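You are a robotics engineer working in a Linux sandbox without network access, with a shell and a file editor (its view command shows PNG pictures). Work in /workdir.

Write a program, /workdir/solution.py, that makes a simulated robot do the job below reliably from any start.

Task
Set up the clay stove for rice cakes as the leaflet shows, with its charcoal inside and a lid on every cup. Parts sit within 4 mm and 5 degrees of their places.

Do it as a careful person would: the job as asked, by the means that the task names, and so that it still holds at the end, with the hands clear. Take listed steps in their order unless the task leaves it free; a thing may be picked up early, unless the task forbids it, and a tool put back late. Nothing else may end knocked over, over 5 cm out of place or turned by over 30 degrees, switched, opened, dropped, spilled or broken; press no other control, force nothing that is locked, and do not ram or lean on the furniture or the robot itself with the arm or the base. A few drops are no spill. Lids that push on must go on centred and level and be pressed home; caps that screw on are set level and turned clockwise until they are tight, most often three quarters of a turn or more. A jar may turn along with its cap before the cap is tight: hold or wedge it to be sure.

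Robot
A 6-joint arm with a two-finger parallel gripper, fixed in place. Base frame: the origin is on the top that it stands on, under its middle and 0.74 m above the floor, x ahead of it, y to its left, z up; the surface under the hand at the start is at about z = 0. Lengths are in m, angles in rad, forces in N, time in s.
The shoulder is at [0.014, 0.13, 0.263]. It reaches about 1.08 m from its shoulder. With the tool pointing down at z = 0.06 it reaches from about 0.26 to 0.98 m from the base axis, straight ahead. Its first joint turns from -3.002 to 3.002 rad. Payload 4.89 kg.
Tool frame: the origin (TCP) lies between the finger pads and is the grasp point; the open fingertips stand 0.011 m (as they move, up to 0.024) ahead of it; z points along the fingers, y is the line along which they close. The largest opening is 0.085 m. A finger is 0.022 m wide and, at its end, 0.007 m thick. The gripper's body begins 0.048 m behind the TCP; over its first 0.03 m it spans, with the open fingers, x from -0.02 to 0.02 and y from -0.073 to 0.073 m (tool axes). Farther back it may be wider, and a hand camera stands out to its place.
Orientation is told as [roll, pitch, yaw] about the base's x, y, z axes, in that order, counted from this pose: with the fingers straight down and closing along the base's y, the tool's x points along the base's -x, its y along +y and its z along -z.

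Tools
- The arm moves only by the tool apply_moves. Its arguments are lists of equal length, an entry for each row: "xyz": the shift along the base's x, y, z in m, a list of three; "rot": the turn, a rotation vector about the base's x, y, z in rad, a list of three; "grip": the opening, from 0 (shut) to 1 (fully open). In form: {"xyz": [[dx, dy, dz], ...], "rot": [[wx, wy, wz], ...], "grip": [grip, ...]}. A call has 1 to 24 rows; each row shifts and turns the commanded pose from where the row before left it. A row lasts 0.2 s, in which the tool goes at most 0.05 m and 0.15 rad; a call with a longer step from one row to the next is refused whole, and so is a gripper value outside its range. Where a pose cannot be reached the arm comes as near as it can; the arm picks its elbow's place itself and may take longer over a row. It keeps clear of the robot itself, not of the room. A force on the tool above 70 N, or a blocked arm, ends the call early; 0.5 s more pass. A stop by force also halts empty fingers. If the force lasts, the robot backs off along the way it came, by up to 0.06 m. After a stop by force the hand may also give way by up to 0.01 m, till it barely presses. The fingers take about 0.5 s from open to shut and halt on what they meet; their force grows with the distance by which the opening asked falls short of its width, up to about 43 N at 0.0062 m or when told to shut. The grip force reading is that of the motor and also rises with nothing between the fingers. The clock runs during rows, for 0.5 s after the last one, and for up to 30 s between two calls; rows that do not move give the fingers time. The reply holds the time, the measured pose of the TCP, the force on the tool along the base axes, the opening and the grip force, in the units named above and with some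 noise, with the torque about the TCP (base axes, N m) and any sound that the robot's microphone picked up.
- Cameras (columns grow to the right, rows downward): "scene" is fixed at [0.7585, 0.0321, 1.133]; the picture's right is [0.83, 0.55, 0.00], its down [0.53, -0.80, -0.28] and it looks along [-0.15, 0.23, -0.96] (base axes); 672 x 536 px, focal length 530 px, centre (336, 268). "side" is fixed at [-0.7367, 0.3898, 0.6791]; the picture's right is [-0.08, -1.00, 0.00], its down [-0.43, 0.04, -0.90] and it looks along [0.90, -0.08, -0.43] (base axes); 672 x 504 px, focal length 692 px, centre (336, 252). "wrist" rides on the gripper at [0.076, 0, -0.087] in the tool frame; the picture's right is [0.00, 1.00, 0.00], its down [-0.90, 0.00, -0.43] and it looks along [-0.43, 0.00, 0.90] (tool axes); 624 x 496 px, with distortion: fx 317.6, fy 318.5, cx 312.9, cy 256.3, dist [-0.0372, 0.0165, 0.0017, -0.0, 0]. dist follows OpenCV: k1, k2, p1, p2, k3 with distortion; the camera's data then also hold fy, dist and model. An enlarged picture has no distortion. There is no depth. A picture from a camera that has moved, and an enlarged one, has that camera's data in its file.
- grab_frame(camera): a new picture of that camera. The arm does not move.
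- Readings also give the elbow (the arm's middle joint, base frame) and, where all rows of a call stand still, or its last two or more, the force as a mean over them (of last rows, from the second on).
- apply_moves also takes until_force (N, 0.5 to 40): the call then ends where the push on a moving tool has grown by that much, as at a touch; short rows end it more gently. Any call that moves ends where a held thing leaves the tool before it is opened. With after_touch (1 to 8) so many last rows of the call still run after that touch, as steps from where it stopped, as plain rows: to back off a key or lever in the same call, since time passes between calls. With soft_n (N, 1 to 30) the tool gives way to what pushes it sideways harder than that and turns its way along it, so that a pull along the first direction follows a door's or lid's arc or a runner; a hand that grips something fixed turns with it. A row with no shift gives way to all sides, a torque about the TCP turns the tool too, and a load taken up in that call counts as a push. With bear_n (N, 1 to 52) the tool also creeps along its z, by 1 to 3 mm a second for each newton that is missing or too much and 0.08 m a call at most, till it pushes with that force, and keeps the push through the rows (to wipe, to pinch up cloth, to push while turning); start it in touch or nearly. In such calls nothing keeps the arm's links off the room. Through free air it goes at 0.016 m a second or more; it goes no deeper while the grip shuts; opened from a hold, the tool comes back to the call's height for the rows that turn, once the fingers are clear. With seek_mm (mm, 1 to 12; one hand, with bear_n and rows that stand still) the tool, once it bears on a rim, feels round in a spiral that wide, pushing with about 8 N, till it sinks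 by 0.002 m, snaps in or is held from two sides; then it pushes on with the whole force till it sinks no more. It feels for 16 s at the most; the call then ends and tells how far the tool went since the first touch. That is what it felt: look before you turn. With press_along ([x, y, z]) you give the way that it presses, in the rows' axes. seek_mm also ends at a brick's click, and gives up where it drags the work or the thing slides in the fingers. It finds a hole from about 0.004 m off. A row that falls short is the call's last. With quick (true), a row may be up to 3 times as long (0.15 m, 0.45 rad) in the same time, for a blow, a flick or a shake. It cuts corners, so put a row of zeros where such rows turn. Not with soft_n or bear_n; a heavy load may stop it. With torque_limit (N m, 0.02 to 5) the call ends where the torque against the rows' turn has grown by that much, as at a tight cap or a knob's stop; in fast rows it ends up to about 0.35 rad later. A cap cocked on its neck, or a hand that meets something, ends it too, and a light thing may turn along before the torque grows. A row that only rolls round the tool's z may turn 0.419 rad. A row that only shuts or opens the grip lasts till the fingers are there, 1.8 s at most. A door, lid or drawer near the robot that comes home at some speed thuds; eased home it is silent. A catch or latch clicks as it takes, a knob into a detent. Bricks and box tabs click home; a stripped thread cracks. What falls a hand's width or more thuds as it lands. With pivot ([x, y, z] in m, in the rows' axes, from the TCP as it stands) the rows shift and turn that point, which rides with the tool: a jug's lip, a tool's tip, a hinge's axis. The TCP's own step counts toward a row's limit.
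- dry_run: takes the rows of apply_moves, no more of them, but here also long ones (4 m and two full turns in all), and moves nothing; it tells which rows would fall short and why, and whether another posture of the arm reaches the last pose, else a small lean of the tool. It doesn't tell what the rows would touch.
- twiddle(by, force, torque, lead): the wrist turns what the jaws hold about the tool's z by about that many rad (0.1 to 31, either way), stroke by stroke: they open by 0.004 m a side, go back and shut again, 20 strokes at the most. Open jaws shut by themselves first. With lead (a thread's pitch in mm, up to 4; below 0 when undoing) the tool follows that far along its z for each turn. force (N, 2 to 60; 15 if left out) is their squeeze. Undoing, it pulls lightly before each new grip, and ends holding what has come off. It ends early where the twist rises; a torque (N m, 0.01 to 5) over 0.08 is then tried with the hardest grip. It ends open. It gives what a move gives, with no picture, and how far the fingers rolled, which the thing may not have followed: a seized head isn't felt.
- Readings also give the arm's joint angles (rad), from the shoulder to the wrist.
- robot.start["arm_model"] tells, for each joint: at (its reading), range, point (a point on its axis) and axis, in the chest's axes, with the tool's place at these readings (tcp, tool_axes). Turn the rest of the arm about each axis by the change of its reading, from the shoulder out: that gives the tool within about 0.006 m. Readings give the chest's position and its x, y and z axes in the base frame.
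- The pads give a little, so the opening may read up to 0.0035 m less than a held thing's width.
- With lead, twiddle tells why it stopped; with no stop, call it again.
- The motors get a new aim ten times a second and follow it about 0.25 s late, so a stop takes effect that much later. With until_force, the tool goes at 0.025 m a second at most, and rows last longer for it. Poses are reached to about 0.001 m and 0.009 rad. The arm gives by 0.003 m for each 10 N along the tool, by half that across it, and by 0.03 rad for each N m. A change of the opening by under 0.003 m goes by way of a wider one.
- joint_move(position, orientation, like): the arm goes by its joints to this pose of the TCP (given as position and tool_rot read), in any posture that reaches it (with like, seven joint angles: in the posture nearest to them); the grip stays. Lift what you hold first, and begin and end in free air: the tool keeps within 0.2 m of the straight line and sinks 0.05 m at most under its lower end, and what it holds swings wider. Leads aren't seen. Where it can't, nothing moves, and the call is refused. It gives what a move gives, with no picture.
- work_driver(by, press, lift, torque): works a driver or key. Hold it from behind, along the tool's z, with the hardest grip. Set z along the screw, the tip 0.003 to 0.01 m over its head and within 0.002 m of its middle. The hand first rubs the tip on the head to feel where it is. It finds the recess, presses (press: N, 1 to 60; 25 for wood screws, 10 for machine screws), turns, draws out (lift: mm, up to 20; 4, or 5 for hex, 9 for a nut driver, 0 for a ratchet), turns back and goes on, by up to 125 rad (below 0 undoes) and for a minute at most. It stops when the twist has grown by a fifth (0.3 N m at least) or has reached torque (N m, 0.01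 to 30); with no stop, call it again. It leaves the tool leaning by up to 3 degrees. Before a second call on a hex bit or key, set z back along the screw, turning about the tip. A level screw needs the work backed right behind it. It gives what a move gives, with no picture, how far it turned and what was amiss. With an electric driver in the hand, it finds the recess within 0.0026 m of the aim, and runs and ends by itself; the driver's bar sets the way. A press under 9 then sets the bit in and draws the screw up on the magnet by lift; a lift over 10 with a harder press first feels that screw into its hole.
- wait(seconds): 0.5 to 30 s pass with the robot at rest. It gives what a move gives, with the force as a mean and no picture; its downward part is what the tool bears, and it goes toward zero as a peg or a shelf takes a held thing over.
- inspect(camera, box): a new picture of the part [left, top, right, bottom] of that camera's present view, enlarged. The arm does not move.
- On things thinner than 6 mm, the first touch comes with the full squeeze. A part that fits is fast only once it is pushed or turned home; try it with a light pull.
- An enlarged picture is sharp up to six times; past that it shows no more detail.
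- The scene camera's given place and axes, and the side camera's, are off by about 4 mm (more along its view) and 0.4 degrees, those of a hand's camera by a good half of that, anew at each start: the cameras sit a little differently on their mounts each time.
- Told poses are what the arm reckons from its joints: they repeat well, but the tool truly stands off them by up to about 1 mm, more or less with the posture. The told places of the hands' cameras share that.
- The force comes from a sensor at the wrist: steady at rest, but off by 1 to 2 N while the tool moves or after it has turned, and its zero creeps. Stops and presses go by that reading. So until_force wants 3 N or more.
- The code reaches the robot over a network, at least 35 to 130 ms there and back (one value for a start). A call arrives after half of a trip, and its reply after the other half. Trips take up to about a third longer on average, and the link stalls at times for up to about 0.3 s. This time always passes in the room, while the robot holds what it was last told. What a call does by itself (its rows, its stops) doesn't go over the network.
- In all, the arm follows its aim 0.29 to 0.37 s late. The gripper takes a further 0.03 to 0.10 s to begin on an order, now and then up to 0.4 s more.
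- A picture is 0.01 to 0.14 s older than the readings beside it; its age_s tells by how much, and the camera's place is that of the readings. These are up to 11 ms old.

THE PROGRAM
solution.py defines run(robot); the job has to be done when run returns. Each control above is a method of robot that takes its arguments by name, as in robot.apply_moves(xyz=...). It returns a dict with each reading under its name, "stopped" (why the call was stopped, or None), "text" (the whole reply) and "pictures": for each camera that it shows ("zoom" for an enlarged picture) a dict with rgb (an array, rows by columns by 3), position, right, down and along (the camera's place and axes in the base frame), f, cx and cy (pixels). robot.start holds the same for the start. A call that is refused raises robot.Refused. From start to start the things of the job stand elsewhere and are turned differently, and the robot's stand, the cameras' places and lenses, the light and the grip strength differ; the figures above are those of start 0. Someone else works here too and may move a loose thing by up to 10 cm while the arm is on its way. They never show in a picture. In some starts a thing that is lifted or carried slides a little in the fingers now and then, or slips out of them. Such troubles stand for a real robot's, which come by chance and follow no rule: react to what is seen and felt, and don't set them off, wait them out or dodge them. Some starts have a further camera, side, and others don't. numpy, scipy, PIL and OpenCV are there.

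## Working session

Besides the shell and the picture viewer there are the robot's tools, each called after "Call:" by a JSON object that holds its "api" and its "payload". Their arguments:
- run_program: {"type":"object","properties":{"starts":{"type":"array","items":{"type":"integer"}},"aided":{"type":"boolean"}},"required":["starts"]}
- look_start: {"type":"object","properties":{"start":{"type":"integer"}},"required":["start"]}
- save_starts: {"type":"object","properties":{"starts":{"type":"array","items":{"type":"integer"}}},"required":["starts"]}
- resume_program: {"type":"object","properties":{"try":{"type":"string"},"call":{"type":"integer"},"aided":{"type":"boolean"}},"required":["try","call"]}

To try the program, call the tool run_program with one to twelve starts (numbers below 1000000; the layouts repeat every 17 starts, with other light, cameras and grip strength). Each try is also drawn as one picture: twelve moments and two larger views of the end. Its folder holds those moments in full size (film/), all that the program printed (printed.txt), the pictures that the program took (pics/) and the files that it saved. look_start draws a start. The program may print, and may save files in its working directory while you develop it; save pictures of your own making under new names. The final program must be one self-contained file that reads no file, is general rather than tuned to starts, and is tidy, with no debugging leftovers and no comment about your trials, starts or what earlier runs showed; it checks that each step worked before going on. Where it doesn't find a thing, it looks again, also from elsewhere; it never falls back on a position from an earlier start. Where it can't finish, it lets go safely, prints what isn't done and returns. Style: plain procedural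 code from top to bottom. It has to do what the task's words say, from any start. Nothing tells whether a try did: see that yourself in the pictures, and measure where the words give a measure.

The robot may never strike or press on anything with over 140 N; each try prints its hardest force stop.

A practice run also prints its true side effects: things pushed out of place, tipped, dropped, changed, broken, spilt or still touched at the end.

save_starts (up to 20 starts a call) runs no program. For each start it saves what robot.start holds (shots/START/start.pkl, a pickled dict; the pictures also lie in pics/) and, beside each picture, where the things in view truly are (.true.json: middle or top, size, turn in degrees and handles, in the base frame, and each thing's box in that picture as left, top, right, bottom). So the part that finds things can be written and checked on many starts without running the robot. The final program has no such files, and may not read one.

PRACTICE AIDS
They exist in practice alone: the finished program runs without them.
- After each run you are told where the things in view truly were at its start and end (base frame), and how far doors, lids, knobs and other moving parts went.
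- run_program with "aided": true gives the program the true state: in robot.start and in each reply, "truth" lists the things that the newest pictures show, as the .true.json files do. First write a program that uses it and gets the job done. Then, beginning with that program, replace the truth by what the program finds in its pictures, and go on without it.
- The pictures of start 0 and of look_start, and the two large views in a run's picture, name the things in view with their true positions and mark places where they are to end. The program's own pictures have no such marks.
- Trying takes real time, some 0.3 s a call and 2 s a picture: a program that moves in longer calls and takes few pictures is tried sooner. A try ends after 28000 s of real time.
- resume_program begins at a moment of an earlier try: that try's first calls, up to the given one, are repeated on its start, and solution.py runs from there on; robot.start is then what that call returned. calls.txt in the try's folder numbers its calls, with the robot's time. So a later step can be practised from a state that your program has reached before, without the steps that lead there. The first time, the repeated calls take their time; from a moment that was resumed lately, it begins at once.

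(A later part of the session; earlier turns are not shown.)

```bash
cd /workdir/dev && cat src/30_moving.py src/40_finding.py
```

```text
# ---------------------------------------------------------------- the robot and its wrist camera

OPEN = 0.085
STAND = Record(low=np.array([-0.15, -0.21]), high=np.array([0.16, 0.135]), top=0.105)


def hand_of(reading):
    return frame(reading["position"], *reading["tool_rot"][::-1]) @ FINGERS_DOWN


def make_rig(robot):
    """All that the program keeps track of."""
    start = robot.start
    joints = np.array(start["arm_model"]["point"]) + start["chest position"]
    hand = hand_of(start)
    table_tone = np.array([-0.18, 0.24, 4.85])
    return Record(robot=robot, reading=start, aim=hand, opening=OPEN, shoulder=joints[0],
                  mount=inverse(hand) @ told_camera(start["pictures"]["wrist"]), told_offset=np.zeros(3),
                  mount_error=np.zeros(6), camera_stops=[], table_tone={True: table_tone, False: table_tone},
                  table=None, leaflet=None, stove=None, holder=None, parts=[], load=None, held=None, grip=None)


def wrist_view(rig, picture):
    camera = frame(-rig.told_offset) @ told_camera(picture)
    return make_view(picture, camera @ nudge(rig.mount_error), camera @ inverse(rig.mount),
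                     rig.reading["finger_gap"])


def look(rig):
    picture = rig.robot.grab_frame(camera="wrist")["pictures"]["wrist"]
    rig.camera_stops.append((hand_of(rig.reading), told_camera(picture)))
    return wrist_view(rig, picture)


def enlarged(rig, point, radius):
    """An enlarged wrist picture of what lies within the radius of the point."""
    whole = make_view(rig.robot.start["pictures"]["wrist"], hand_of(rig.reading) @ rig.mount)
    size = np.array(whole.rgb.shape[1::-1])
    depth = max(carried(inverse(whole.camera), point)[2], 0.05)
    half = np.minimum(radius * whole.focal[0] / depth * size / size[1], size / 2)
    middle = np.clip(project(whole, point), half, size - half)
    box = [int(v) for v in np.append(middle - half, middle + half)]
    picture = rig.robot.inspect(camera="wrist", box=box)["pictures"]["zoom"]
    rig.camera_stops.append((hand_of(rig.reading), told_camera(picture)))
    return picture


def look_at(rig, point, radius):
    return wrist_view(rig, enlarged(rig, point, radius))


# ---------------------------------------------------------------- keeping clear

def bearing(rig, point):
    """The point's distance from the arm's first axis, and its direction."""
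    x, y = np.asarray(point)[:2] - rig.shoulder[:2]
    return np.hypot(x, y), np.arctan2(y, x)


def hand_angles(rig, hand):
    """The hand's yaw, within half a turn of the arm's direction, its pitch and its roll."""
    yaw, pitch, roll = Rotation.from_matrix((hand @ FINGERS_DOWN)[:3, :3]).as_euler("ZYX")
    direction = bearing(rig, hand[:3, 3])[1]
    return np.array([direction + wrapped(yaw - direction), pitch, roll])


def hand_balls(hand, gap):
    """The fingers (the first 32), links, body and camera as balls: rows of x, y, z and radius."""
    half, tip = gap / 2 / MM, fingertip(gap) / MM
    quarter = [(x, half + y, tip - back, 0) for x in (0, 11) for y, back in ((0, 0), (7.5, 0), (14, 8), (14, 30))]
    quarter += [(14, half + 2, tip - 36, 0), (14, half + 31, tip - 39, 0), (20, half + 16, tip - 60, 0),
                (20, 0, -48, 0), (14, half / 2 + 52, -62, 0), (14, 68, -85, 0), (52, 20, -72, 0), (52, 20, -115, 0)]
    balls = [(a * x, b * y, z, r) for x, y, z, r in quarter for a in (-1, 1) for b in (-1, 1)]
    balls += [(x, y, z, 0) for x, z in ((86, -75), (96, -96), (63, -88)) for y in (-14, 14)]
    balls += [(0, 0, z, 42) for z in (-120, -160, -200)]
    balls = np.array(balls) * MM
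    return np.column_stack([carried(hand, balls[:, :3]), balls[:, 3]])


def arm_balls(rig, hand):
    """The wrist and forearm as balls, the wrist's four first, and whether the arm reaches this pose with ease."""
    wrist = carried(hand, (0, 0, -0.242))
    distance, direction = bearing(rig, wrist)
    swing = direction - np.arcsin(min(0.134 / distance, 1))
    across = np.array([-np.sin(swing), np.cos(swing), 0])
    knuckle = wrist - 0.1 * unit(np.cross(hand[:3, 2], across))
    end = knuckle - 0.134 * across
    stretch = np.linalg.norm(end - rig.shoulder)
    along = (end - rig.shoulder) / stretch
    bend = np.arccos(min((0.425 ** 2 + stretch ** 2 - 0.392 ** 2) / (2 * 0.425 * stretch), 1))
    elbow = rig.shoulder + 0.425 * (np.cos(bend) * along + np.sin(bend) * np.cross(along, across))
    joints = [(*p, 0.06) for p in (wrist, knuckle, (knuckle + end) / 2, end, elbow)]
    easy = distance > 0.29 and stretch < 0.804 and abs(wrapped(hand_angles(rig, hand)[0] - swing)) < 2.6
    return np.array(joints + [(*p, 0.045) for p in np.linspace(elbow, end, 9)]), easy


def obstacles(rig, but=None):
    """What stands on the table, as upright tubes: rows of x, y, inner and outer radius, bottom and top."""
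    tubes = []

    def add(pose, x, y, *sizes):
        tubes.append((*carried(pose, (x * MM, y * MM, 0))[:2], *np.array(sizes) * MM))

    if rig.stove is not None:
        for sizes in ((92, 116, 110, 126), (84, 113, 94, 110), (76, 109, 78, 94), (68, 105, 50, 78), (0, 98, 0, 50)):
            add(rig.stove, 0, 0, *sizes)
        for x, y in circle_of(5, 110, 90 * DEG):
            add(rig.stove, x, y, 0, 8, 110, 140)
        for x, y in ((x, y) for x in (-28, 0, 28) for y in (-108, -134)):
            add(rig.stove, x, y, 0, 19, 0, 52)
    if rig.holder is not None:
        for x in (-26, 0, 26):
            add(rig.holder, x, 0, 0, 24, 0, 8)
            add(rig.holder, x, 0, 0, 15, 0, 20)
    for part in rig.parts:
        if part is not but and part is not rig.load:
            points = points_of(part)
            knob = (KINDS[part.kind].shape[:, 2] > 0.015) & (part.kind == "lid")
            for group in (group for group in (points[knob], points[~knob]) if len(group)):
                middle = (group.min(0) + group.max(0))[:2] / 2
                radius = np.linalg.norm(group[:, :2] - middle, axis=1).max()
                tubes.append((*middle, 0, radius, points[:, 2].min(), group[:, 2].max()))
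    return np.array(tubes).reshape(-1, 6)


def surroundings(rig, balls, tubes):
    """For each ball and each obstacle: how far beside it the ball is, and how far above its top."""
    distance = np.linalg.norm(balls[:, None, :2] - tubes[:, :2], axis=2)
    beside = [np.maximum(distance - tubes[:, 3], tubes[:, 2] - distance),
              np.maximum(STAND.low - balls[:, :2], balls[:, :2] - STAND.high).max(1)]
    above = [balls[:, 2:3] - tubes[:, 5], balls[:, 2] - STAND.top]
    if rig.leaflet is not None:
        x, y, z = carried(inverse(rig.leaflet), balls[:, :3]).T
        beside.append(np.maximum(abs(x) - 0.213, -y))
        above.append(z - np.clip(1.7 * y + balls[:, 3], 0, 0.26))
    return np.column_stack(beside) - balls[:, 3:], np.column_stack(above) - balls[:, 3:]


def clearance(rig, balls, tubes, from_above=True):
    """The least room around the balls. Unless they come from above, the room under overhangs counts too."""
    room = np.maximum(*surroundings(rig, balls, tubes))
    if not from_above:
        room[:, :len(tubes)] = np.maximum(room[:, :len(tubes)], tubes[:, 4] - balls[:, 2:3] - balls[:, 3:])
    return room.min()


def as_balls(points):
    return np.column_stack([points, np.zeros(len(points))])


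def safe_height(rig, hand, tubes):
    """The lowest height of the TCP at which the wrist, the hand and its load pass over everything here."""
    balls = np.vstack([hand_balls(hand, max(rig.opening, rig.reading["finger_gap"])), arm_balls(rig, hand)[0][:4]])
    if rig.load:
        points = points_of(rig.load, hand @ rig.held)
        points[:, 2] = points[:, 2].min()
        balls = np.vstack([balls, as_balls(points[::4])])
    beside, above = surroundings(rig, balls, tubes)
    loose = max([KINDS[part.kind].height * MM for part in rig.parts if not part.placed and part is not rig.load],
                default=0)
    return hand[2, 3] + 0.016 - min(above[beside < 0.02].min(initial=1), (balls[:, 2] - balls[:, 3]).min() - loose)


# ---------------------------------------------------------------- moving

def send(rig, poses, **options):
    """Moves through the poses, a row for each. Tells why the arm stopped early, if it did."""
    for first in range(0, len(poses), 24):
        batch = [rig.aim] + poses[first:first + 24]
        rows = list(zip(batch, batch[1:]))
        rig.reading = rig.robot.apply_moves(xyz=[(b[:3, 3] - a[:3, 3]).tolist() for a, b in rows],
                                            rot=[turn_between(a, b).tolist() for a, b in rows],
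                                            grip=[float(rig.opening / OPEN)] * len(rows), **options)
        hand, rig.aim = hand_of(rig.reading), batch[-1].copy()
        if rig.reading["stopped"] or np.linalg.norm(hand[:3, 3] - rig.aim[:3, 3]) > 0.008:
            rig.aim = hand
            return rig.reading["stopped"] or "the arm fell short"
    return None


def eased(rig, course, length, angle):
    """Rows along course(share), starting and ending gently."""
    count = int(np.ceil(1.5 * max(length / (0.036 if rig.load else 0.046), angle / 0.135))) + 1
    shares = np.arange(1, count + 1) / count
    return [course(share) for share in shares * shares * (3 - 2 * shares)]


def straight(rig, start, goal):
    shift, turn = goal[:3, 3] - start[:3, 3], turn_between(start, goal)

    def course(share):
        pose = nudge(np.append(start[:3, 3] + share * shift, share * turn))
        pose[:3, :3] = pose[:3, :3] @ start[:3, :3]
        return pose

    return eased(rig, course, np.linalg.norm(shift), np.linalg.norm(turn))


def run_legs(rig, legs):
    """Moves through free air, in as few calls as end between legs."""
    batches = [[]]
    for leg in legs:
        if batches[-1] and len(batches[-1]) + len(leg) > 24:
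            batches.append([])
        batches[-1] += leg
    for batch in batches:
        reason = send(rig, batch)
        if reason:
            raise Trouble(reason)
    hand = hand_of(rig.reading)
    drift = nudge(0.3 * np.append(hand[:3, 3] - rig.aim[:3, 3], turn_between(rig.aim, hand)))
    rig.aim[:3, 3] += drift[:3, 3]
    rig.aim[:3, :3] = drift[:3, :3] @ rig.aim[:3, :3]


def move(rig, *goals):
    run_legs(rig, [straight(rig, a, b) for a, b in zip((rig.aim,) + goals, goals)])


def travel(rig, goal, opening=None):
    """Goes up, round the base and over whatever is in the way, and down to the goal."""
    if opening is not None:
        rig.opening = opening
    ends = np.array([[*bearing(rig, hand[:3, 3]), hand[2, 3], *hand_angles(rig, hand)] for hand in (rig.aim, goal)])

    def pose_at(share, height=None):
        distance, direction, z, *angles = ends[0] + share * (ends[1] - ends[0])
        x, y = rig.shoulder[:2] + distance * np.array([np.cos(direction), np.sin(direction)])
        return frame((x, y, z if height is None else height), *angles) @ FINGERS_DOWN

    shares, tubes = np.linspace(0, 1, 41), obstacles(rig)
    heights = np.array([max(safe_height(rig, pose_at(s), tubes), pose_at(s)[2, 3]) for s in shares])
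    stride = 2 * apart(rig.aim, goal) * abs(shares[:, None] - shares)
    heights = (heights - stride).max(1)
    for _ in range(300):
        heights[1:-1] = np.maximum(heights[1:-1], (heights[:-2] + heights[2:]) / 2)
    poses = [pose_at(s, z) for s, z in zip(shares, heights)]
    efforts = np.cumsum([0] + [max(np.linalg.norm(b[:3, 3] - a[:3, 3]), np.linalg.norm(turn_between(a, b)) / 2.9,
                                   1e-9) for a, b in zip(poses, poses[1:])])

    def course(share):
        share = np.interp(share * efforts[-1], efforts, shares)
        return pose_at(share, np.interp(share, shares, heights))

    legs = [eased(rig, course, efforts[-1], 0)]
    if heights[0] > ends[0, 2] + MM:
        legs.insert(0, straight(rig, rig.aim, poses[0]))
    if heights[-1] > ends[1, 2] + 0.1 * MM:
        legs.append(straight(rig, poses[-1], goal))
    run_legs(rig, legs)


def feel(rig, goal, force, slow=0.0):
    """Goes gently in a line to the goal, the last stretch slowly, or till it touches. Tells if it touched."""
    start, shift = rig.aim, goal[:3, 3] - rig.aim[:3, 3]
    length = np.linalg.norm(shift)
    brisk = max(length - slow, 0)
    steps = np.append(np.linspace(0, brisk, 1 + int(np.ceil(brisk / 0.004)))[1:],
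                      np.linspace(brisk, length, 1 + int(np.ceil((length - brisk) / 0.0012)))[1:])
    touched = send(rig, [frame(step * unit(shift)) @ start for step in steps], until_force=force) is not None
    if rig.load and not holding(rig):
        raise Trouble(f"the {rig.load.kind} has slipped out")
    rig.aim = frame(unit(shift) * (unit(shift) @ (rig.aim - start)[:3, 3])) @ start
    return touched


def holding(rig):
    return abs(rig.reading["finger_gap"] + MM - rig.grip.width) < 0.0045


def set_fingers(rig, opening):
    rig.opening = opening
    send(rig, [rig.aim] * 2)
    return rig.reading["finger_gap"]


def in_reach(rig, *hands):
    """Asks the robot whether it gets to these poses, one after another, coming from free air."""
    distance, direction = bearing(rig, hands[0][:3, 3])
    shift = np.clip(distance, 0.4, 0.7) - distance
    near = frame((shift * np.cos(direction), shift * np.sin(direction), 0.08)) @ hands[0]
    distance, direction = np.mean([bearing(rig, hand[:3, 3]) for hand in (rig.aim, near)], 0)
    x, y = rig.shoulder[:2] + np.clip(distance, 0.45, 0.65) * np.array([np.cos(direction), np.sin(direction)])
    midway = frame((x, y, 0.25), *(hand_angles(rig, rig.aim) + hand_angles(rig, near)) / 2) @ FINGERS_DOWN
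    poses = [rig.aim, midway, near, *hands]
    rows = list(zip(poses, poses[1:]))
    return "would fall short" not in rig.robot.dry_run(
        xyz=[(b[:3, 3] - a[:3, 3]).tolist() for a, b in rows], rot=[turn_between(a, b).tolist() for a, b in rows],
        grip=[float(rig.opening / OPEN)] * len(rows))["text"]


def choose(rig, options, gap, before, but=None):
    """Of (cost, hand) options, the cheapest that keeps clear and is in reach, coming from before(hand)."""
    tubes, rated = obstacles(rig, but), []
    for cost, hand in sorted(options, key=lambda option: option[0]):
        if len(rated) >= 30 and cost > sorted(r[0] for r in rated)[29]:
            break
        balls = hand_balls(hand, gap)
        arm, easy = arm_balls(rig, hand)
        if balls[:, 2].min() < MM or not easy:
            continue
        bulk = np.vstack([balls[32:], arm])
        room = min(clearance(rig, balls, tubes, from_above=False), clearance(rig, arm, tubes),
                   clearance(rig, hand_balls((hand + before(hand)) / 2, gap), tubes, from_above=False),
                   clearance(rig, hand_balls(before(hand), gap), tubes), (bulk[:, 2] - bulk[:, 3]).min())
        if room > MM and all(arm_balls(rig, pose)[1] for pose in (before(hand), raised(hand, 0.06))):
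            rated.append((cost + (max(0, 0.014 - room) / 0.007) ** 2, hand))
    for _, hand in sorted(rated, key=lambda option: option[0])[:30]:
        if in_reach(rig, before(hand), hand, raised(hand, 0.06)):
< truncated lines 312-326 >
...00 * hidden, hand))
    travel(rig, choose(rig, options, OPEN, lambda hand: hand), OPEN)


# ---------------------------------------------------------------- finding the things

COUNTS = {"stove": 1, "plate": 1, "grate": 1, "cup": 6, "lid": 6, "charcoal": 1, "door": 1}
HOLDER_FLOOR = 0.008


def find_table(rig):
    picture = rig.robot.start["pictures"]["scene"]
    green = laid_flat(rig, make_view(picture, told_camera(picture)), 0)[0]["table"] > 0.5
    green = cv2.morphologyEx(green.astype(np.uint8), cv2.MORPH_OPEN, np.ones((9, 9), np.uint8))
    if not green.any():
        raise Trouble("the table top is not to be seen")
    rig.table = cv2.convexHull(GRID[green > 0].astype(np.float32))


def inside_table(rig, xy):
    return cv2.pointPolygonTest(rig.table, (float(xy[0]), float(xy[1])), True)


def sweep(rig, stagger=0.0):
    """Yields wrist views from high above all of the table that the arm reaches."""
    for distance, step, lean in ((0.36, 32, 12), (0.53, -21, 0), (0.72, 19, 0)):
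        for direction in (np.arange(-6, 7) + stagger) * step * DEG:
            xy = rig.shoulder[:2] + distance * np.array([np.cos(direction), np.sin(direction)])
            if abs(direction) < 2.4 and inside_table(rig, xy) > 0.1:
                travel(rig, frame((*xy, 0.34), direction, lean * DEG) @ FINGERS_DOWN, OPEN)
                yield look(rig)


def list_things(rig, views):
    """The best sightings of each kind in all the views, as many as the set has."""
    found, taken = {}, []
    for kind, count in COUNTS.items():
        found[kind] = []
        seen = [sighting for view in views for sighting in sightings(rig, view, kind)]
        for score, xy in sorted(seen, key=lambda sighting: -sighting[0]):
            if score > 0.4 and len(found[kind]) < count and all(np.linalg.norm(xy - at) > r for at, r in taken):
                found[kind].append(xy)
                taken.append((xy, (LOOKS[kind].around[0] + 10) * MM))
    return found


def mouth_yaw(rig, views, xy):
    """The stove's yaw, roughly: where its mouth is, every view shows clay."""
    mouth = np.array([(x, y, 50) for x in (-36, -18, 0, 18, 36) for y in (-125, -142)]) * MM
    yaws = np.arange(-180, 180) * DEG
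    points = np.array([carried(frame((*xy, 0), yaw), mouth) for yaw in yaws])
    shown = np.array([in_sight(view, points) for view in views])
    clay = np.array([sample(sum(colour_masks(rig, view)[name] for name in ("clay", "brown")).clip(0, 1),
                            project(view, points)) for view in views])
    return yaws[((clay * shown).sum((0, 2)) / (shown.sum((0, 2)) + 1)).argmax()]


def find_leaflet(rig, views):
    """The middle of the leaflet's lower edge, with y pointing to its back; None if it is not seen."""
    layers = [laid_flat(rig, view, 0)[0] for view in views]
    green = np.max([layer["table"] for layer in layers], 0) > 0.5
    covered = (np.max([layer["paper"] for layer in layers], 0) > 0.5) & ~green
    table = cv2.fillConvexPoly(np.zeros(green.shape, np.uint8), ((rig.table - GRID[0, 0]) / CELL).astype(np.int32), 1)
    covered = covered * cv2.erode(table, np.ones((21, 21), np.uint8))
    count, labels, stats, _ = cv2.connectedComponentsWithStats(
        cv2.morphologyEx(covered, cv2.MORPH_CLOSE, np.ones((3, 3), np.uint8)))
    if count < 2 or stats[1:, 4].max() * CELL ** 2 < 0.02:
        return None
    cells = GRID[labels == 1 + stats[1:, 4].argmax()]
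    corners = cv2.boxPoints(cv2.minAreaRect(cells.astype(np.float32))).astype(float)
    along = unit(max(np.diff(corners[:3], axis=0), key=np.linalg.norm))
    back = np.array([-along[1], along[0]])
    if back @ (cells.mean(0) - rig.stove[:2, 3]) < 0:
        along, back = -along, -back
    front = (cells @ back).min()
    ends = np.percentile(cells[cells @ back < front + 0.025] @ along, (1, 99))
    return frame((*(ends.mean() * along + front * back), 0), np.arctan2(along[1], along[0]))


def survey(rig):
    """Looks over the table, from other places again if something is missing."""
    find_table(rig)
    move(rig, raised(rig.aim, max(0.0, 0.34 - rig.aim[2, 3])))
    views = []
    for stagger in (0.3, 0.8, 0.05):
        views += list(sweep(rig, stagger))
        found = list_things(rig, views)
        if all(len(found[kind]) == count for kind, count in COUNTS.items()):
            break
    if not found["stove"] or not found["plate"]:
        raise Trouble("the stove or the cup plate is not to be found")
    rig.stove = frame((*found["stove"][0], 0), mouth_yaw(rig, views, found["stove"][0]))
    rig.leaflet = find_leaflet(rig, views)
    rig.parts = [Record(kind=kind, pose=frame((*xy, HOLDER_FLOOR if kind == "door" else 0)), measured=False,
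                        in_holder=kind == "door", used=False, placed=False) for kind in KINDS for xy in found[kind]]


def update_places(rig, view):
    """Follows standing parts that the view shows somewhere else than they were."""
    for kind in KINDS:
        loose = [part for part in rig.parts if part.kind == kind and standing(part) and part is not rig.load]
        if not loose:
            continue
        seen = sightings(rig, view, kind)
        near = 0.025 if kind in ("door", "charcoal") else 0.012
        missing = [part for part in loose if all(np.linalg.norm(xy - part.pose[:2, 3]) > near for _, xy in seen)]
        for score, xy in seen:
            known = [middle_of(part)[:2] for part in rig.parts if not any(part is other for other in missing)]
            if rig.holder is not None and not loose[0].in_holder:
                known.append(rig.holder[:2, 3])
            nearby = [part for part in missing if np.linalg.norm(xy - part.pose[:2, 3]) < 0.15]
            if nearby and score > 0.5 and all(np.linalg.norm(xy - other) > 0.035 for other in known):
                moved = min(nearby, key=lambda part: np.linalg.norm(xy - part.pose[:2, 3])
                            - 0.1 * in_sight(view, middle_of(part)))
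                moved.pose, moved.measured = frame((*xy, moved.pose[2, 3])), False
                missing = [part for part in missing if part is not moved]


def size_of(part):
    kind = KINDS[part.kind]
    return max(kind.radius, 0.75 * kind.height) * MM


def measure(rig, part):
    """Fits the resting part in a close view. Tells whether it is there."""
    kind = KINDS[part.kind]
    views = [look_at(rig, middle_of(part), size_of(part) + 0.02)]
    shape = DOOR_IN_HOLDER if part.in_holder else kind.shape
    if standing(part):
        guesses = [part.pose]
        if kind.ways and not part.measured:
            count = int(np.ceil(12 / kind.ways))
            guesses = [part.pose @ frame(yaw=k * TURN / kind.ways / count) for k in range(count)]
        spans = spans_of(14, 2, 0, 16 if kind.ways else 0)
        pose, backing = best_of([fit(views, shape, guess, spans) for guess in guesses])
        backing *= abs(pose[2, 3] - part.pose[2, 3]) < (0.003 if rig.mount_error.any() else 0.015)
        pose = level(pose, part.pose[2, 3])
    else:
        pose, backing = fit(views, shape, part.pose, spans_of(3, 3, 5, 5 if kind.ways else 0))
    part.measured = backing > (0.6 if standing(part) else 0.5)
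    if part.measured:
        part.pose = pose
        if part.in_holder:
            rig.holder = pose
    return part.measured


def look_height(part):
    return max(0.075, 1.75 * size_of(part))


def examine(rig, part, spot, reach):
    """Looks at a spot from three sides. Tells whether the part lies there, in whatever way."""
    kind, views = KINDS[part.kind], []
    middle = spot + 0.4 * size_of(part) * UP
    for turn in (-1.3, 0, 1.3):
        hover(rig, middle, look_height(part) + reach, turn)
        views.append(look_at(rig, middle, size_of(part) + reach + 0.01))
    others = [middle_of(other) for other in rig.parts if other is not part and other.kind == part.kind]
    fits = [(pose, backing) for pose, backing in fits_anyhow(views, part, spot, reach)
            if backing > 0.55 and points_of(part, pose)[:, 2].min() > -0.003
            and all(np.linalg.norm(middle_of(part, pose) - other) > 0.008 for other in others)]
    if not fits:
        return False
    pose = best_of(fits)[0]
    if kind.reversible and pose[2, 2] < 0:
        pose = flipped(part, pose)
    if tilt_of(pose) < 2.5 * DEG and pose[2, 3] < 0.002:
        pose = level(pose, 0)
    part.pose, part.measured, part.in_holder = pose, True, False
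    return True


def stove_floor(rig):
    """The height at which something comes to rest in or on the stove."""
    return max([points_of(part)[:, 2].min() + 0.008 for part in rig.parts
                if part.placed and part.kind in ("grate", "plate")], default=0.048)


def likely_spots(rig, part):
    """Yields spots where a lost part may lie, each with its reach: near its last place, then everywhere."""
    last, size = middle_of(part), size_of(part)

    def views():
        for turn in (0, 1.5, -1.5):
            hover(rig, last * [1, 1, 0], 0.32, turn)
            yield look(rig)

    def shown_in(view):
        update_places(rig, view)
        spots = []
        for floor in (0, stove_floor(rig), STAND.top):
            for score, xy in sightings(rig, view, part.kind, floor):
                spot, out = np.append(xy, floor), np.linalg.norm(xy - rig.stove[:2, 3])
                on_stand = ((xy > STAND.low) & (xy < STAND.high)).all()
                borne = {0: out > 0.09 and inside_table(rig, xy) > -0.03, STAND.top: on_stand}.get(floor, out < 0.125)
                known = any(np.linalg.norm((middle_of(other) - spot) * [1, 1, 0.2]) < 0.013
                            for other in rig.parts if other is not part and other.kind == part.kind)
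                if borne and not known:
                    spots.append((np.linalg.norm(xy - last[:2]) - 0.4 * score, spot))
        return [(spot, max(0.03, 0.4 * size)) for _, spot in sorted(spots, key=lambda option: option[0])]

    for view in views():
        yield from shown_in(view)[:3]
    if np.linalg.norm(last[:2] - rig.stove[:2, 3]) < 0.18 + size:
        yield np.append(rig.stove[:2, 3], 0.12 if part.kind == "plate" else stove_floor(rig)), 0.07
    yield last * [1, 1, 0], 0.07
    for view in sweep(rig, 0.3):
        yield from shown_in(view)


def search(rig, part):
    """Looks for a part that is not where or how it was thought to be."""
    tried = []
    for spot, reach in likely_spots(rig, part):
        if all(np.linalg.norm(spot - other) + reach > wide + 0.015 for other, wide in tried):
            tried.append((spot, reach))
            if bearing(rig, spot)[0] < 1.05 and examine(rig, part, spot, reach):
                return
    raise Trouble(f"the {part.kind} is not to be found")


def locate(rig, part):
    """Goes over the part and measures it."""
    for _ in range(2):
        aimed = part.pose
        hover(rig, middle_of(part), look_height(part))
        update_places(rig, look(rig))
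        if apart(aimed, part.pose) < 0.04:
            break
    if not measure(rig, part):
        search(rig, part)


def calibrate(rig):
    """Finds how the wrist camera sits on the hand, from views of the cup plate from several sides."""
    plate = next(part for part in rig.parts if part.kind == "plate")
    for _ in range(3):
        locate(rig, plate)
        middle, pictures = plate.pose[:3, 3], []
        for turn, ahead, height in ((-1.5, 0.03, 0.1), (-0.4, 0.04, 0.24), (0.6, -0.03, 0.09), (1.6, 0.02, 0.17)):
            hand = frame(middle, bearing(rig, middle)[1] + turn) @ frame((ahead, 0, height)) @ FINGERS_DOWN
            travel(rig, raised(hand, max(0, safe_height(rig, hand, obstacles(rig)) - height)))
            pictures.append(enlarged(rig, middle, 0.125))
        hands, cameras = (np.array(poses) for poses in zip(*rig.camera_stops))
        terms = np.vstack([np.hstack([hand[:3, :3], np.eye(3)[:, :2]]) for hand in hands])
        solved = np.linalg.lstsq(terms, (cameras - hands)[:, :3, 3].ravel(), rcond=None)[0]
        turn = Rotation.from_matrix(hands[:, :3, :3].transpose(0, 2, 1) @ cameras[:, :3, :3]).mean()
        rig.mount, rig.told_offset = nudge(np.append(solved[:3], turn.as_rotvec())), np.append(solved[3:], 0)
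        rig.mount_error = np.zeros(6)
        views = [wrist_view(rig, picture) for picture in pictures]
        poses = [fit([view], PLATE, plate.pose, spans_of(10, 8, 1.5, 2))[0] for view in views]
        pairs = [nearest_edges(view, PLATE, pose, 2) for view, pose in zip(views, poses)]

        def all_misses(values):
            for view in views:
                view.camera = view.hand @ rig.mount @ nudge(values[:6])
            pose = plate.pose @ frame((*values[6:8], 0), values[8])
            return np.concatenate([misses(view, pose, found) for view, found in zip(views, pairs)] + [100 * values])

        values = least_squares(all_misses, np.zeros(9), x_scale=MM).x
        values = least_squares(all_misses, values, loss="cauchy", f_scale=0.5, x_scale=MM).x
        all_misses(values)
        pose = plate.pose @ frame((*values[6:8], 0), values[8])
        if min(support([view], PLATE, pose) for view in views) > 0.7:
            rig.mount_error, plate.pose = values[:6], pose
            return
    raise Trouble("the wrist camera's views do not agree")


def measure_stove(rig):
    """Fits the stove's top from two sides. If it has been moved, what is on it has gone along."""
    covered = any(part.placed and part.kind == "plate" for part in rig.parts)
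    before = rig.stove
    for _ in range(3):
        top, views = carried(rig.stove, (0, 0, 0.125)), []
        for turn in (-0.9, 0.9):
            hover(rig, top, 0.17, turn)
            views.append(look_at(rig, top, 0.145))
        pose, backing = best_of([fit(views, STOVE_COVERED if covered else STOVE_RIM, rig.stove @ frame(yaw=yaw * DEG),
                                     spans_of(16, 1, 0, 8)) for yaw in (0, -14, 14, -28, 28)])
        if backing > 0.5:
            rig.stove = level(pose, 0)
            if apart(rig.stove, before) > 0.002 or np.linalg.norm(turn_between(rig.stove, before)) > 1.5 * DEG:
                for part in (part for part in rig.parts if part.placed):
                    part.pose = rig.stove @ inverse(before) @ part.pose
            return
        hover(rig, top, 0.28)
        view = look(rig)
        for _, xy in sightings(rig, view, "stove")[:1]:
            rig.stove = frame((*xy, 0), yaw_of(rig.stove))
    raise Trouble("the stove's top is not to be made out")


def measure_mouth(rig):
    """The stove's pose as its mouth tells it, seen from where the hand will bring the door."""
    slot = carried(rig.stove, (0, -0.134, 0.052))
    travel(rig, rig.stove @ frame((0, -0.15, 0.15), 90 * DEG) @ FINGERS_DOWN, OPEN)
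    pose, backing = fit([look_at(rig, slot, 0.055)], STOVE_MOUTH, rig.stove, spans_of(4, yaw=2),
                        frame(slot, yaw_of(rig.stove)))
    if backing < 0.55:
        raise Trouble("the stove's mouth is not where it was")
    return pose
```

```bash
cd /workdir/dev && cat src/50_steps.py; cat tail.py drops.py digest.py
```

```text
# ---------------------------------------------------------------- taking

LOOK_BACK = 0.055


def usual_grasps(part):
    """Grasps with which the part can go straight into its place, as (cost, hand)."""
    kind = KINDS[part.kind]
    if part.kind == "plate":
        grips = [(turn, 0, 0.036 if turn % 72 else -0.036) for turn in range(0, 360, 36)]
    elif part.kind == "door":
        grips = [(turn, lean, 0) for turn in (90, 270) for lean in (-7, -17, -27)]
    else:
        leans = (0, 6, -6, 12, -12, 17, -17, 22, -22, 27, -27, 32, -32, 37, -37, 44)
        grips = [(turn, lean, 0) for turn in range(0, 360, 10) for lean in leans]
    for turn, lean, aside in np.array(grips) * (DEG, DEG, 1):
        tips = kind.band[0] * MM + 0.01 * abs(np.sin(lean))
        middle = (tips + kind.band[1] * MM) / 2
        pads = part.pose @ frame(yaw=turn) @ frame((0, aside, middle), pitch=lean) @ FINGERS_DOWN
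        yield 4 * abs(lean), backed(pads, fingertip(kind.width * MM) - (middle - tips) / np.cos(lean))


def fallen_grasps(part):
    """Slanting grasps across a fallen part, as (cost, hand): the cheapest leave most room to turn it upright."""
    width, height = np.array(KINDS[part.kind].fallen) * MM
    floor = points_of(part)[:, 2].min()
    poses = [(0, part.pose)]
    if part.kind == "charcoal":
        by_ends = part.pose @ frame((0, height, height), roll=90 * DEG)
        poses += [(0, flipped(part, part.pose)), (15, by_ends)]
    for cost, pose in poses:
        turns = (90, 270) if part.kind == "door" else (0, 180) if cost else range(0, 360, 10)
        for turn, lean in product(turns, range(-180, 180, 6)):
            pads = pose @ frame((0, 0, height), turn * DEG, lean * DEG) @ FINGERS_DOWN
            if lean_of(pads) < 62 * DEG and abs(pads[2, 1]) < 0.6:
                hand = backed(pads, fingertip(width) - 0.008)
                lacking = max(floor, 0) + 0.0015 - hand_balls(hand, width)[:32, 2].min()
                if lacking < 0.012:
                    yield cost + 4 * abs(lean) * DEG + 5 * abs(pads[2, 1]), raised(hand, max(0, lacking))


def plan_grasp(rig, part):
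    """The hand's pose on the part, and how the fingers hold it."""
    kind = KINDS[part.kind]

    def best(grasps, width, opening, usual):
        direction = bearing(rig, part.pose[:3, 3])[1]
        options = [(cost + lean_of(hand) + abs(wrapped(yaw_of(hand @ FINGERS_DOWN) - direction)) / 2, hand)
                   for cost, hand in grasps if lean_of(hand) < 66 * DEG]
        hand = choose(rig, options, opening * MM, lambda hand: backed(hand, LOOK_BACK), but=part)
        return hand, Record(width=width * MM, opening=opening * MM, usual=usual)

    if not kind.fallen or tilt_of(part.pose) < 50 * DEG:
        try:
            return best(usual_grasps(part), kind.width, kind.opening, True)
        except Trouble:
            if not kind.fallen:
                raise
    return best(fallen_grasps(part), kind.fallen[0], kind.fallen[0] + 12, part.kind == "door")


def shifted(part, expected):
    """How far any of the part's edges lies from where it was expected."""
    return np.linalg.norm(points_of(part) - points_of(part, expected), axis=1).max()


def take(rig, part):
    """Looks at the part from close by till it is where it was expected, then grips it."""
    kind = KINDS[part.kind]
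    for _ in range(6):
        if kind.ways and not part.measured:
            locate(rig, part)
        (grasp, rig.grip), expected = plan_grasp(rig, part), part.pose
        travel(rig, backed(grasp, LOOK_BACK), rig.grip.opening)
        update_places(rig, look(rig))
        if shifted(part, expected) > 0.03:
            continue
        if not measure(rig, part):
            search(rig, part)
        elif shifted(part, expected) < 0.007:
            break
    else:
        raise Trouble(f"the {part.kind} does not keep still")
    grasp, expected = part.pose @ inverse(expected) @ grasp, part.pose
    if standing(part):
        move(rig, backed(grasp, (kind.height - kind.band[0] + 10) * MM))
    if feel(rig, grasp, 5, slow=0.003) and np.linalg.norm((rig.aim - grasp)[:3, 3]) > 0.002:
        raise Trouble(f"the fingers met something on their way to the {part.kind}")
    if standing(part) and (not measure(rig, part) or shifted(part, expected) > 0.004):
        raise Trouble(f"the {part.kind} has been moved")
    set_fingers(rig, 0.0)
    rig.load, rig.held = part, inverse(hand_of(rig.reading)) @ part.pose
    if not holding(rig):
        raise Trouble(f"the fingers missed the {part.kind}")


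def lift_clear(rig):
    """Draws the load out of its holder, or out from under the robot's stand or the stove's rim."""
    part = rig.load
    if part.in_holder:
        part.in_holder = False
        move(rig, raised(rig.aim, 0.03))
    middle = middle_of(part)
    room = np.linalg.norm((points_of(part) - middle)[:, :2], axis=1).max()
    for edge, margin in ((np.clip(middle[:2], STAND.low, STAND.high), 0.025), (rig.stove[:2, 3], 0.126)):
        lacking = room + margin - np.linalg.norm(middle[:2] - edge)
        if lacking > 0 and middle[2] < 0.04:
            shift, tubes = lacking * unit(middle[:2] - edge), obstacles(rig)
            near = np.linalg.norm(tubes[:, :2] - middle[:2] - shift, axis=1) - tubes[:, 3] < room + 0.006
            lifted = raised(rig.aim, 0.007 + tubes[near, 5].max(initial=0.003))
            move(rig, lifted, frame((*shift, 0)) @ lifted)


def check_load(rig):
    """Measures how the load sits in the fingers now."""
    part, kind = rig.load, KINDS[rig.load.kind]
    if not holding(rig):
        raise Trouble(f"the {part.kind} has slipped out")
    view = look_at(rig, middle_of(part, rig.aim @ rig.held), (max(kind.radius, kind.height / 2) + 14) * MM)
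    pads = frame(carried(view.hand, (0, 0, fingertip(view.gap) - 0.006)), yaw_of(view.hand))
    for slide, droop in ((7, 8), (12, 25)):
        spans = (slide * MM, 2 * MM, slide * MM, droop / 3 * DEG, droop * DEG, 3 * DEG if kind.ways else 0)
        pose, backing = fit([view], kind.shape, view.hand @ rig.held, spans, pads)
        if backing > 0.6:
            rig.held = inverse(view.hand) @ pose
            return
    raise Trouble(f"the {part.kind} does not sit in the fingers as it did")


# ---------------------------------------------------------------- putting

def let_go(rig):
    part = rig.load
    part.pose, part.measured = hand_of(rig.reading) @ rig.held, False
    set_fingers(rig, rig.grip.opening)
    rig.load = None
    move(rig, backed(rig.aim, LOOK_BACK))


def hand_for(rig, target, yaw):
    """The hand's pose that holds the load on the target, with the hand's yaw as near to this one as may be."""
    ways = KINDS[rig.load.kind].ways
    turn = wrapped(yaw - yaw_of(target @ inverse(rig.held) @ FINGERS_DOWN))
    if ways:
        turn -= wrapped(turn, TURN / ways)
    return target @ frame(yaw=turn) @ inverse(rig.held)


def put(rig, target):
    """Carries the load over the target, lowers it till it rests there and lets go."""
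    part, kind = rig.load, KINDS[rig.load.kind]
    yaw, depth = hand_angles(rig, rig.aim)[0], (kind.sink + 8) * MM
    hands = [hand_for(rig, target, yaw + turn) for turn in np.arange(kind.ways or 36) * TURN / (kind.ways or 36)]
    if part.kind == "door":
        hands = [max(hands, key=lambda hand: apart(backed(hand, 0.1), rig.stove))]
    hand = choose(rig, [(abs(hand_angles(rig, hand)[0] - yaw) / 2, hand) for hand in hands],
                  rig.grip.opening, lambda hand: raised(hand, depth))
    yaw = hand_angles(rig, hand)[0]
    travel(rig, raised(hand, depth + 0.01))
    for x, y in ((0, 0), (0, 0), (0, 1), (0, -1), (1, 0), (-1, 0)):
        check_load(rig)
        hand = hand_for(rig, target @ frame((1.2 * x * MM, 1.2 * y * MM, 0)), yaw)
        move(rig, raised(hand, depth))
        touched = feel(rig, raised(hand, -0.005), 4, slow=0.008)
        short = rig.reading["position"][2] - hand[2, 3]
        if touched and short < 0.002:
            let_go(rig)
            return
        move(rig, raised(hand, depth + 0.004))
    raise Trouble(f"the {part.kind} does not go down into its place")


def free_spots(rig, radius):
    """The clearest places on the table near the hand, as (cost, xy)."""
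    tubes, rated = obstacles(rig), []
    for xy in GRID[::12, ::12].reshape(-1, 2):
        if 0.34 < bearing(rig, xy)[0] < 0.8 and inside_table(rig, xy) > radius + 0.07:
            room = clearance(rig, np.array([[*xy, 0, 0]]), tubes + [0, 0, 0, 0, 0, 1]) - radius
            rated.append((3 * np.linalg.norm(xy - rig.aim[:2, 3]) + (max(0, 0.06 - room) / 0.025) ** 2, xy))
    return sorted(rated, key=lambda option: option[0])[:10]


def park(rig):
    """Sets the load down on the table, as nearly upright as the hand can turn it."""
    part, options = rig.load, []
    yaw, pitch, roll = hand_angles(rig, inverse(rig.held))
    if not rig.grip.usual:
        pitch, roll = 0, 0
    spots = free_spots(rig, size_of(part))
    for turn, tip in product(range(-180, 180, 30), range(-60, 61, 5)):
        hand = frame((0, 0, 0), yaw_of(rig.aim @ FINGERS_DOWN) + turn * DEG, pitch + tip * DEG, roll) @ FINGERS_DOWN
        pose = hand @ rig.held
        tilt = min(tilt_of(pose), np.pi - tilt_of(pose)) if KINDS[part.kind].reversible else tilt_of(pose)
        foot = np.append(middle_of(part, pose)[:2], points_of(part, pose)[:, 2].min())
        if lean_of(hand) < 62 * DEG:
            options += [(cost + 12 * tilt + lean_of(hand) + abs(turn) / 120, frame(np.append(xy, 0) - foot) @ hand)
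                        for cost, xy in spots]
    hand = choose(rig, options, rig.grip.opening, lambda hand: raised(hand, 0.025))
    travel(rig, raised(hand, 0.025))
    for _ in range(3):
        if rig.aim[2, 3] > hand[2, 3] + 0.002:
            feel(rig, raised(hand, -0.005), 4, slow=0.008)
    let_go(rig)
    part.pose = frame(middle_of(part) * [1, 1, 0], yaw_of(part.pose))


# ---------------------------------------------------------------- the job

def make_places():
    """The leaflet's places in its order. Each lies on another one or on the stove, at a height above the table."""
    def place(name, kind, on, x, y, height):
        return Record(name=name, kind=kind, on=on, offset=frame((x * MM, y * MM, 0)), height=height * MM,
                      part=None, mishaps=0)

    grate = place("the grate", "grate", None, 0, 0, 50)
    charcoal = place("the charcoal", "charcoal", grate, 0, 0, 59.8)
    door = place("the door", "door", None, 0, -133.7, 12)
    plate = place("the cup plate", "plate", None, 0, 0, 125)
    cups = [place(f"cup {k + 1}", "cup", plate, *hole, 121.8) for k, hole in enumerate(CUP_HOLES)]
    lids = [place(f"lid {k + 1}", "lid", cup, 0, 0, 140) for k, cup in enumerate(cups)]
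    return [grate, charcoal, door, plate, *cups, *lids]


def filled(place):
    return place.part is not None and place.part.placed


def target_of(rig, place):
    return level((place.on.part.pose if place.on else rig.stove) @ place.offset, place.height)


def check_seat(rig, place):
    """Measures the part in its place, and notes whether it sits right."""
    part, kind, target = place.part, KINDS[place.kind], target_of(rig, place)
    view = look_at(rig, carried(target, (0, 0, kind.height * MM * 0.7)), (kind.radius + 16) * MM)
    shape = {"door": DOOR_IN_SLOT, "plate": PLATE_RIM}.get(part.kind, kind.shape)
    pose, backing = fit([view], shape, target, spans_of(5, 4, 1 if part.kind == "door" else 6, 6 if kind.ways else 0))
    twist = abs(wrapped(yaw_of(pose) - yaw_of(target))) if kind.ways else 0
    part.measured = backing > 0.55
    part.pose = pose if part.measured else target
    part.placed = (part.measured and np.linalg.norm(middle_of(part) - middle_of(part, target)) < 0.003
                   and max(tilt_of(pose), twist) < 3.5 * DEG)


def review(rig, places):
    """Looks again at the stove and at all on it that can be seen."""
    measure_stove(rig)
    covered = any(filled(place) and place.kind == "plate" for place in places)
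    for place in filter(filled, places):
        burdened = any(filled(other) and other.on is place for other in places)
        if not burdened and not (covered and place.kind == "charcoal"):
            top = carried(target_of(rig, place), (0, 0, KINDS[place.kind].height * MM))
            facing = yaw_of(rig.stove) + 90 * DEG - bearing(rig, top)[1] if place.kind == "door" else 0
            for turn in (0, 0.5):
                hover(rig, top, look_height(place.part), facing + turn)
                check_seat(rig, place)
                if filled(place):
                    break


def install(rig, place):
    """Brings a part to its place. One that is badly held for that is first stood on the table and taken anew."""
    if place.part is None:
        loose = [part for part in rig.parts if part.kind == place.kind and not part.used]
        if not loose:
            raise Trouble(f"no {place.kind} is left to take")
        place.part = min(loose, key=lambda part: bearing(rig, part.pose[:3, 3])[0])
        place.part.used = True
    if place.kind == "door":
        rig.mouth = measure_mouth(rig)
    for _ in range(5):
        take(rig, place.part)
        lift_clear(rig)
        if rig.grip.usual and lean_of(inverse(rig.held)) < KINDS[place.kind].lean * DEG:
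            put(rig, level(rig.mouth @ place.offset, place.height) if place.kind == "door" else target_of(rig, place))
            check_seat(rig, place)
            break
        park(rig)
    if not filled(place):
        raise Trouble("it does not sit right")


def free_hand(rig):
    """Sets down what the hand still holds, or opens it and draws it back. Tells whether a part has been lost."""
    part = rig.load
    if part and holding(rig):
        park(rig)
        return False
    if part:
        part.pose, part.measured, rig.load = rig.aim @ rig.held, False, None
        set_fingers(rig, rig.grip.opening)
    move(rig, backed(rig.aim, 0.04))
    return part is not None


def assemble(rig, places):
    """Fills the places in their order, and again wherever the closing review finds something amiss."""
    upset = False
    for _ in range(4):
        while not all(map(filled, places)):
            place = next(place for place in places if not filled(place))
            try:
                if upset:
                    if free_hand(rig):
                        search(rig, place.part)
                    measure_stove(rig)
                    upset = False
                install(rig, place)
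            except Trouble as trouble:
                print(f"Trouble with {place.name}: {trouble}.")
                upset, place.mishaps = True, place.mishaps + 1
                if place.mishaps >= 7:
                    raise
        review(rig, places)
        if all(map(filled, places)):
            return
    raise Trouble("the parts do not stay in their places")


def withdraw(rig):
    """Leaves nothing in the hand, and the hand well above everything."""
    try:
        if rig.load:
            free_hand(rig)
    except Trouble:
        if rig.load and holding(rig):
            feel(rig, raised(rig.aim, -rig.aim[2, 3]), 4)
            let_go(rig)
    distance, direction = bearing(rig, rig.aim[:3, 3])
    xy = rig.shoulder[:2] + np.clip(distance, 0.4, 0.6) * np.array([np.cos(direction), np.sin(direction)])
    travel(rig, frame((*xy, 0.36), direction) @ FINGERS_DOWN, OPEN)


def run(robot):
    rig, places = make_rig(robot), make_places()
    try:
        survey(rig)
        calibrate(rig)
        measure_stove(rig)
        assemble(rig, places)
    except (Trouble, robot.Refused) as trouble:
        print(f"Stopping: {trouble}.")
    try:
        withdraw(rig)
    except (Trouble, robot.Refused) as trouble:
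        print(f"The hand could not be drawn back: {trouble}.")
    missing = [place.name for place in places if not filled(place)]
    print("Not in place: " + ", ".join(missing) + "." if missing else "The stove is set up.")


# ======================= development logging (not part of the program)
import pickle as _pk, traceback as _tb, sys as _sys, os as _os, time as _time
_RIG=[None]; _FITS=[]; _CALLS=[0]; _PICS=[0]; _ANY=[]
def _d(p): return f"{np.round(p[:3,3]*1000,1).tolist()} yaw {yaw_of(p)/DEG:.1f} tilt {tilt_of(p)/DEG:.1f}"
def _h(p): return f"{np.round(p[:3,3]*1000,1).tolist()} ypr {np.round(Rotation.from_matrix((p@FINGERS_DOWN)[:3,:3]).as_euler('ZYX')/DEG,1).tolist()}"
_LOG=open("log.txt","w")
_print=print
def _log(*a): _print(f"[{_CALLS[0]} {_RIG[0].reading['clock'] if _RIG[0] else 0}]",*a,file=_LOG,flush=True)
def print(*a):
    if not str(a[0]).startswith("Trouble"): _print(*a)
    _log("PRINT",*a)
def _overlay(view,shape,pose,txt):
    im=(255*(view.rgb[:,:,::-1]/255)**0.75).astype(np.uint8).copy()
    pts,n=outline(view,shape,pose)
    if len(pts):
        P=carried(pose,pts); d=edge_distances(view,P,n)
        for u,k in zip(project(view,P),d): cv2.circle(im,(int(round(u[0]*8)),int(round(u[1]*8))),12,(255,255,0) if k<2.1 else (255,0,255),-1,cv2.LINE_AA,3)
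    cv2.putText(im,txt,(3,480),0,0.7,(0,255,255),2); return cv2.resize(im,(624,496))
def _name(shape): return next((k for k,v in globals().items() if v is shape and k.isupper()),"?")
def _report(views,shape,guess,pose,s,who):
    nm=_name(shape)
    _log(f"  fit {who} {nm} s={s:.2f} {_d(pose)} d={np.round((pose-guess)[:3,3]*1000,1).tolist()}")
    cv2.imwrite(f"f{_CALLS[0]:03d}_{who}_{nm}.jpg",np.hstack([_overlay(v,shape,pose,f"{_CALLS[0]} {who} {s:.2f}") for v in views]),[1,80])
def _slim(views): return [{x:y for x,y in vars(v).items() if x not in("rgb","edges","colours")} for v in views]
_fit=fit; _PEND=[]
def fit(views,shape,guess,*a,**k):
    pose,s=_fit(views,shape,guess,*a,**k); f=_sys._getframe(1)
    while f.f_code.co_name[0]=="<": f=f.f_back
    who=f.f_code.co_name
    if who!="fits_anyhow":
        _FITS.append(dict(call=_CALLS[0],who=who,views=_slim(views),shape=_name(shape),guess=guess,a=a,k=k,pose=pose,s=s))
        _PEND.append((views,shape,guess,pose,s,who))
        if who not in("measure","measure_stove"): _flush()
    return pose,s
def _flush():
    if _PEND: _report(*max(_PEND,key=lambda f:f[4])); _PEND.clear()
_mv=make_view
def make_view(picture,*a,**k):
    v=_mv(picture,*a,**k); v.n=picture.get("_n"); return v
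def _wrap(name,after):
    f=globals()[name]
    def g(*a,**k):
        r=f(*a,**k); _flush(); after(r,*a,**k); return r
    globals()[name]=g
def _state(rig): return _pk.dumps({k:v for k,v in vars(rig).items() if k not in("robot",)})
def _any(r,views,part,spot,reach):
    _ANY.append(dict(call=_CALLS[0],views=_slim(views),kind=part.kind,spot=spot,reach=reach,fits=r,rig=_state(_RIG[0]),index=[p is part for p in _RIG[0].parts].index(True)))
    _log("  ANY",np.round(spot*1000).tolist(),reach,[round(s,2) for _,s in r]); _report(views,KINDS[part.kind].shape,frame(spot),*best_of(r),"anyhow")
def _rd(rig): r=rig.reading; return f"F{r['ft_force']} gap {r['finger_gap']} ff {r['finger_force']}"
_wrap("fits_anyhow",_any)
_wrap("make_rig",lambda r,*a:_RIG.__setitem__(0,r))
_wrap("survey",lambda r,rig:(_log("stove",_d(rig.stove),"leaflet",rig.leaflet is not None and _d(rig.leaflet)),_log([(p.kind,*np.round(p.pose[:2,3]*1000).astype(int).tolist()) for p in rig.parts])))
_wrap("calibrate",lambda r,rig:_log("calib",np.round(rig.told_offset*1000,2),np.round(rig.mount_error*1000,2)))
_wrap("take",lambda r,rig,part,*a:_log("TOOK",part.kind,"" if rig.grip.usual else "FALLEN",_h(rig.aim),_rd(rig)))
_wrap("check_load",lambda r,rig:_log("  held",_d(FINGERS_DOWN@rig.held),_rd(rig)))
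_wrap("park",lambda r,rig:_log("PARKED",_h(rig.aim)))
_wrap("feel",lambda r,rig,*a,**k:_log("  lower",r,_h(hand_of(rig.reading)),"load at "+_d(hand_of(rig.reading)@rig.held) if rig.load else "",_rd(rig)))
_wrap("check_seat",lambda r,rig,pl:_log("SEATED" if filled(pl) else "NOT SEATED",pl.name,_d(inverse(target_of(rig,pl))@pl.part.pose)))
_pg=plan_grasp
def plan_grasp(rig,part):
    try: return _pg(rig,part)
    except Trouble:
        _pk.dump((_state(rig),[p is part for p in rig.parts].index(True)),open(f"nograsp{_CALLS[0]}.pkl","wb")); raise
class _Proxy:
    def __init__(s,r): s._r=r; s.start=r.start; s.Refused=r.Refused; s.calls=[]
    def __getattr__(s,n):
        f=getattr(s._r,n)
        def g(**k):
            _flush(); r=f(**k); _CALLS[0]+=1
            for p in r.get("pictures",{}).values(): p["_n"]=_PICS[0]; _PICS[0]+=1
            s.calls.append((n,k,{a:({c:{x:y for x,y in p.items() if x!="rgb"} for c,p in b.items()} if a=="pictures" else b) for a,b in r.items()}))
            if r.get("stopped") and "as much as was asked" not in r["stopped"] or "heard" in r["text"]: _log("!!",n,r.get("position"),r.get("ft_force"),[l[:90] for l in r["text"].split("\n") if "heard" in l or "stopped" in l])
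            return r
        return g
_run=run
def run(robot):
    p=_Proxy(robot)
    try: _run(p)
    except Exception: print(_tb.format_exc())
    _log("cpu",round(_time.process_time()))
    for n,o in dict(fits=_FITS,calls=p.calls,start=robot.start,any=_ANY).items(): _pk.dump(o,open(n+".pkl","wb"))

# ======================= development only: drop things on purpose to practise recovery
_DROP=dict(grate=0.35,charcoal=0.8,door=0.8,plate=0.35,cup=0.4,lid=0.4)
_dice=[None]; _done=set(); _legs=run_legs
def run_legs(rig,legs):
    if _dice[0] is None: _dice[0]=np.random.default_rng(int(np.asarray(rig.robot.start["pictures"]["wrist"]["rgb"]).sum())); 
    if rig.load and _sys._getframe(2).f_code.co_name=="put" and _sys._getframe(1).f_code.co_name=="travel" and id(rig.load) not in _done:
        _done.add(id(rig.load))
        if _dice[0].random()<_DROP[rig.load.kind]:
            poses=[p for l in legs for p in l]; n=int(_dice[0].integers(3,min(len(poses)-3,17))); poses=[rig.aim]+poses[:n+3]; rows=list(zip(poses,poses[1:]))
            rig.reading=rig.robot.apply_moves(xyz=[(b[:3,3]-a[:3,3]).tolist() for a,b in rows],rot=[turn_between(a,b).tolist() for a,b in rows],grip=[0.0]*n+[float(rig.grip.width+0.008)/OPEN]*3)
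            rig.aim=hand_of(rig.reading); send(rig,[rig.aim]*2); _log("PRINT DROPPED",rig.load.kind,_h(poses[n]))
            raise Trouble("dropped on purpose")
    _legs(rig,legs)
import sys,re,collections,numpy as np
for folder in sys.argv[1:]:
    L=open(folder+'/log.txt').read().splitlines(); print('==',folder,L[-1][:14])
    S=collections.defaultdict(list); last=''
    for l in L:
        m=re.search(r'fit (\w+) (\w+) s=([\d.]+) .* tilt ([\d.]+) d=(\[.*\])',l)
        show=False
        if m:
            s=float(m[3]); d=np.array(eval(m[5])); S[m[1][:5]+':'+m[2]].append(s)
            show=s<0.6 or (m[1]=='check_load' and (abs(d).max()>1.5 or float(m[4])>2)) or (m[1]=='measure' and abs(d).max()>9) or (m[1]=='seated' and (abs(d).max()>1.7 or float(m[4])>1.5))
        if re.search('PRINT|!!|NOT|MOVED|Error|File',l): show=True
        if 'lower' in l and 'load' in l and last=='lower': show=True
        if 'lower True' in l and 'load' not in l: show=True
        if 'lower False' in l and 'load' in l: show=True
        if 'lower' in l and 'load' in l: last='lower'
        elif 'SEATED' in l or 'TOOK' in l: last=''
        if show: print(l[:260])
    print('  min support',{k:min(v) for k,v in S.items() if min(v)<0.75})
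```

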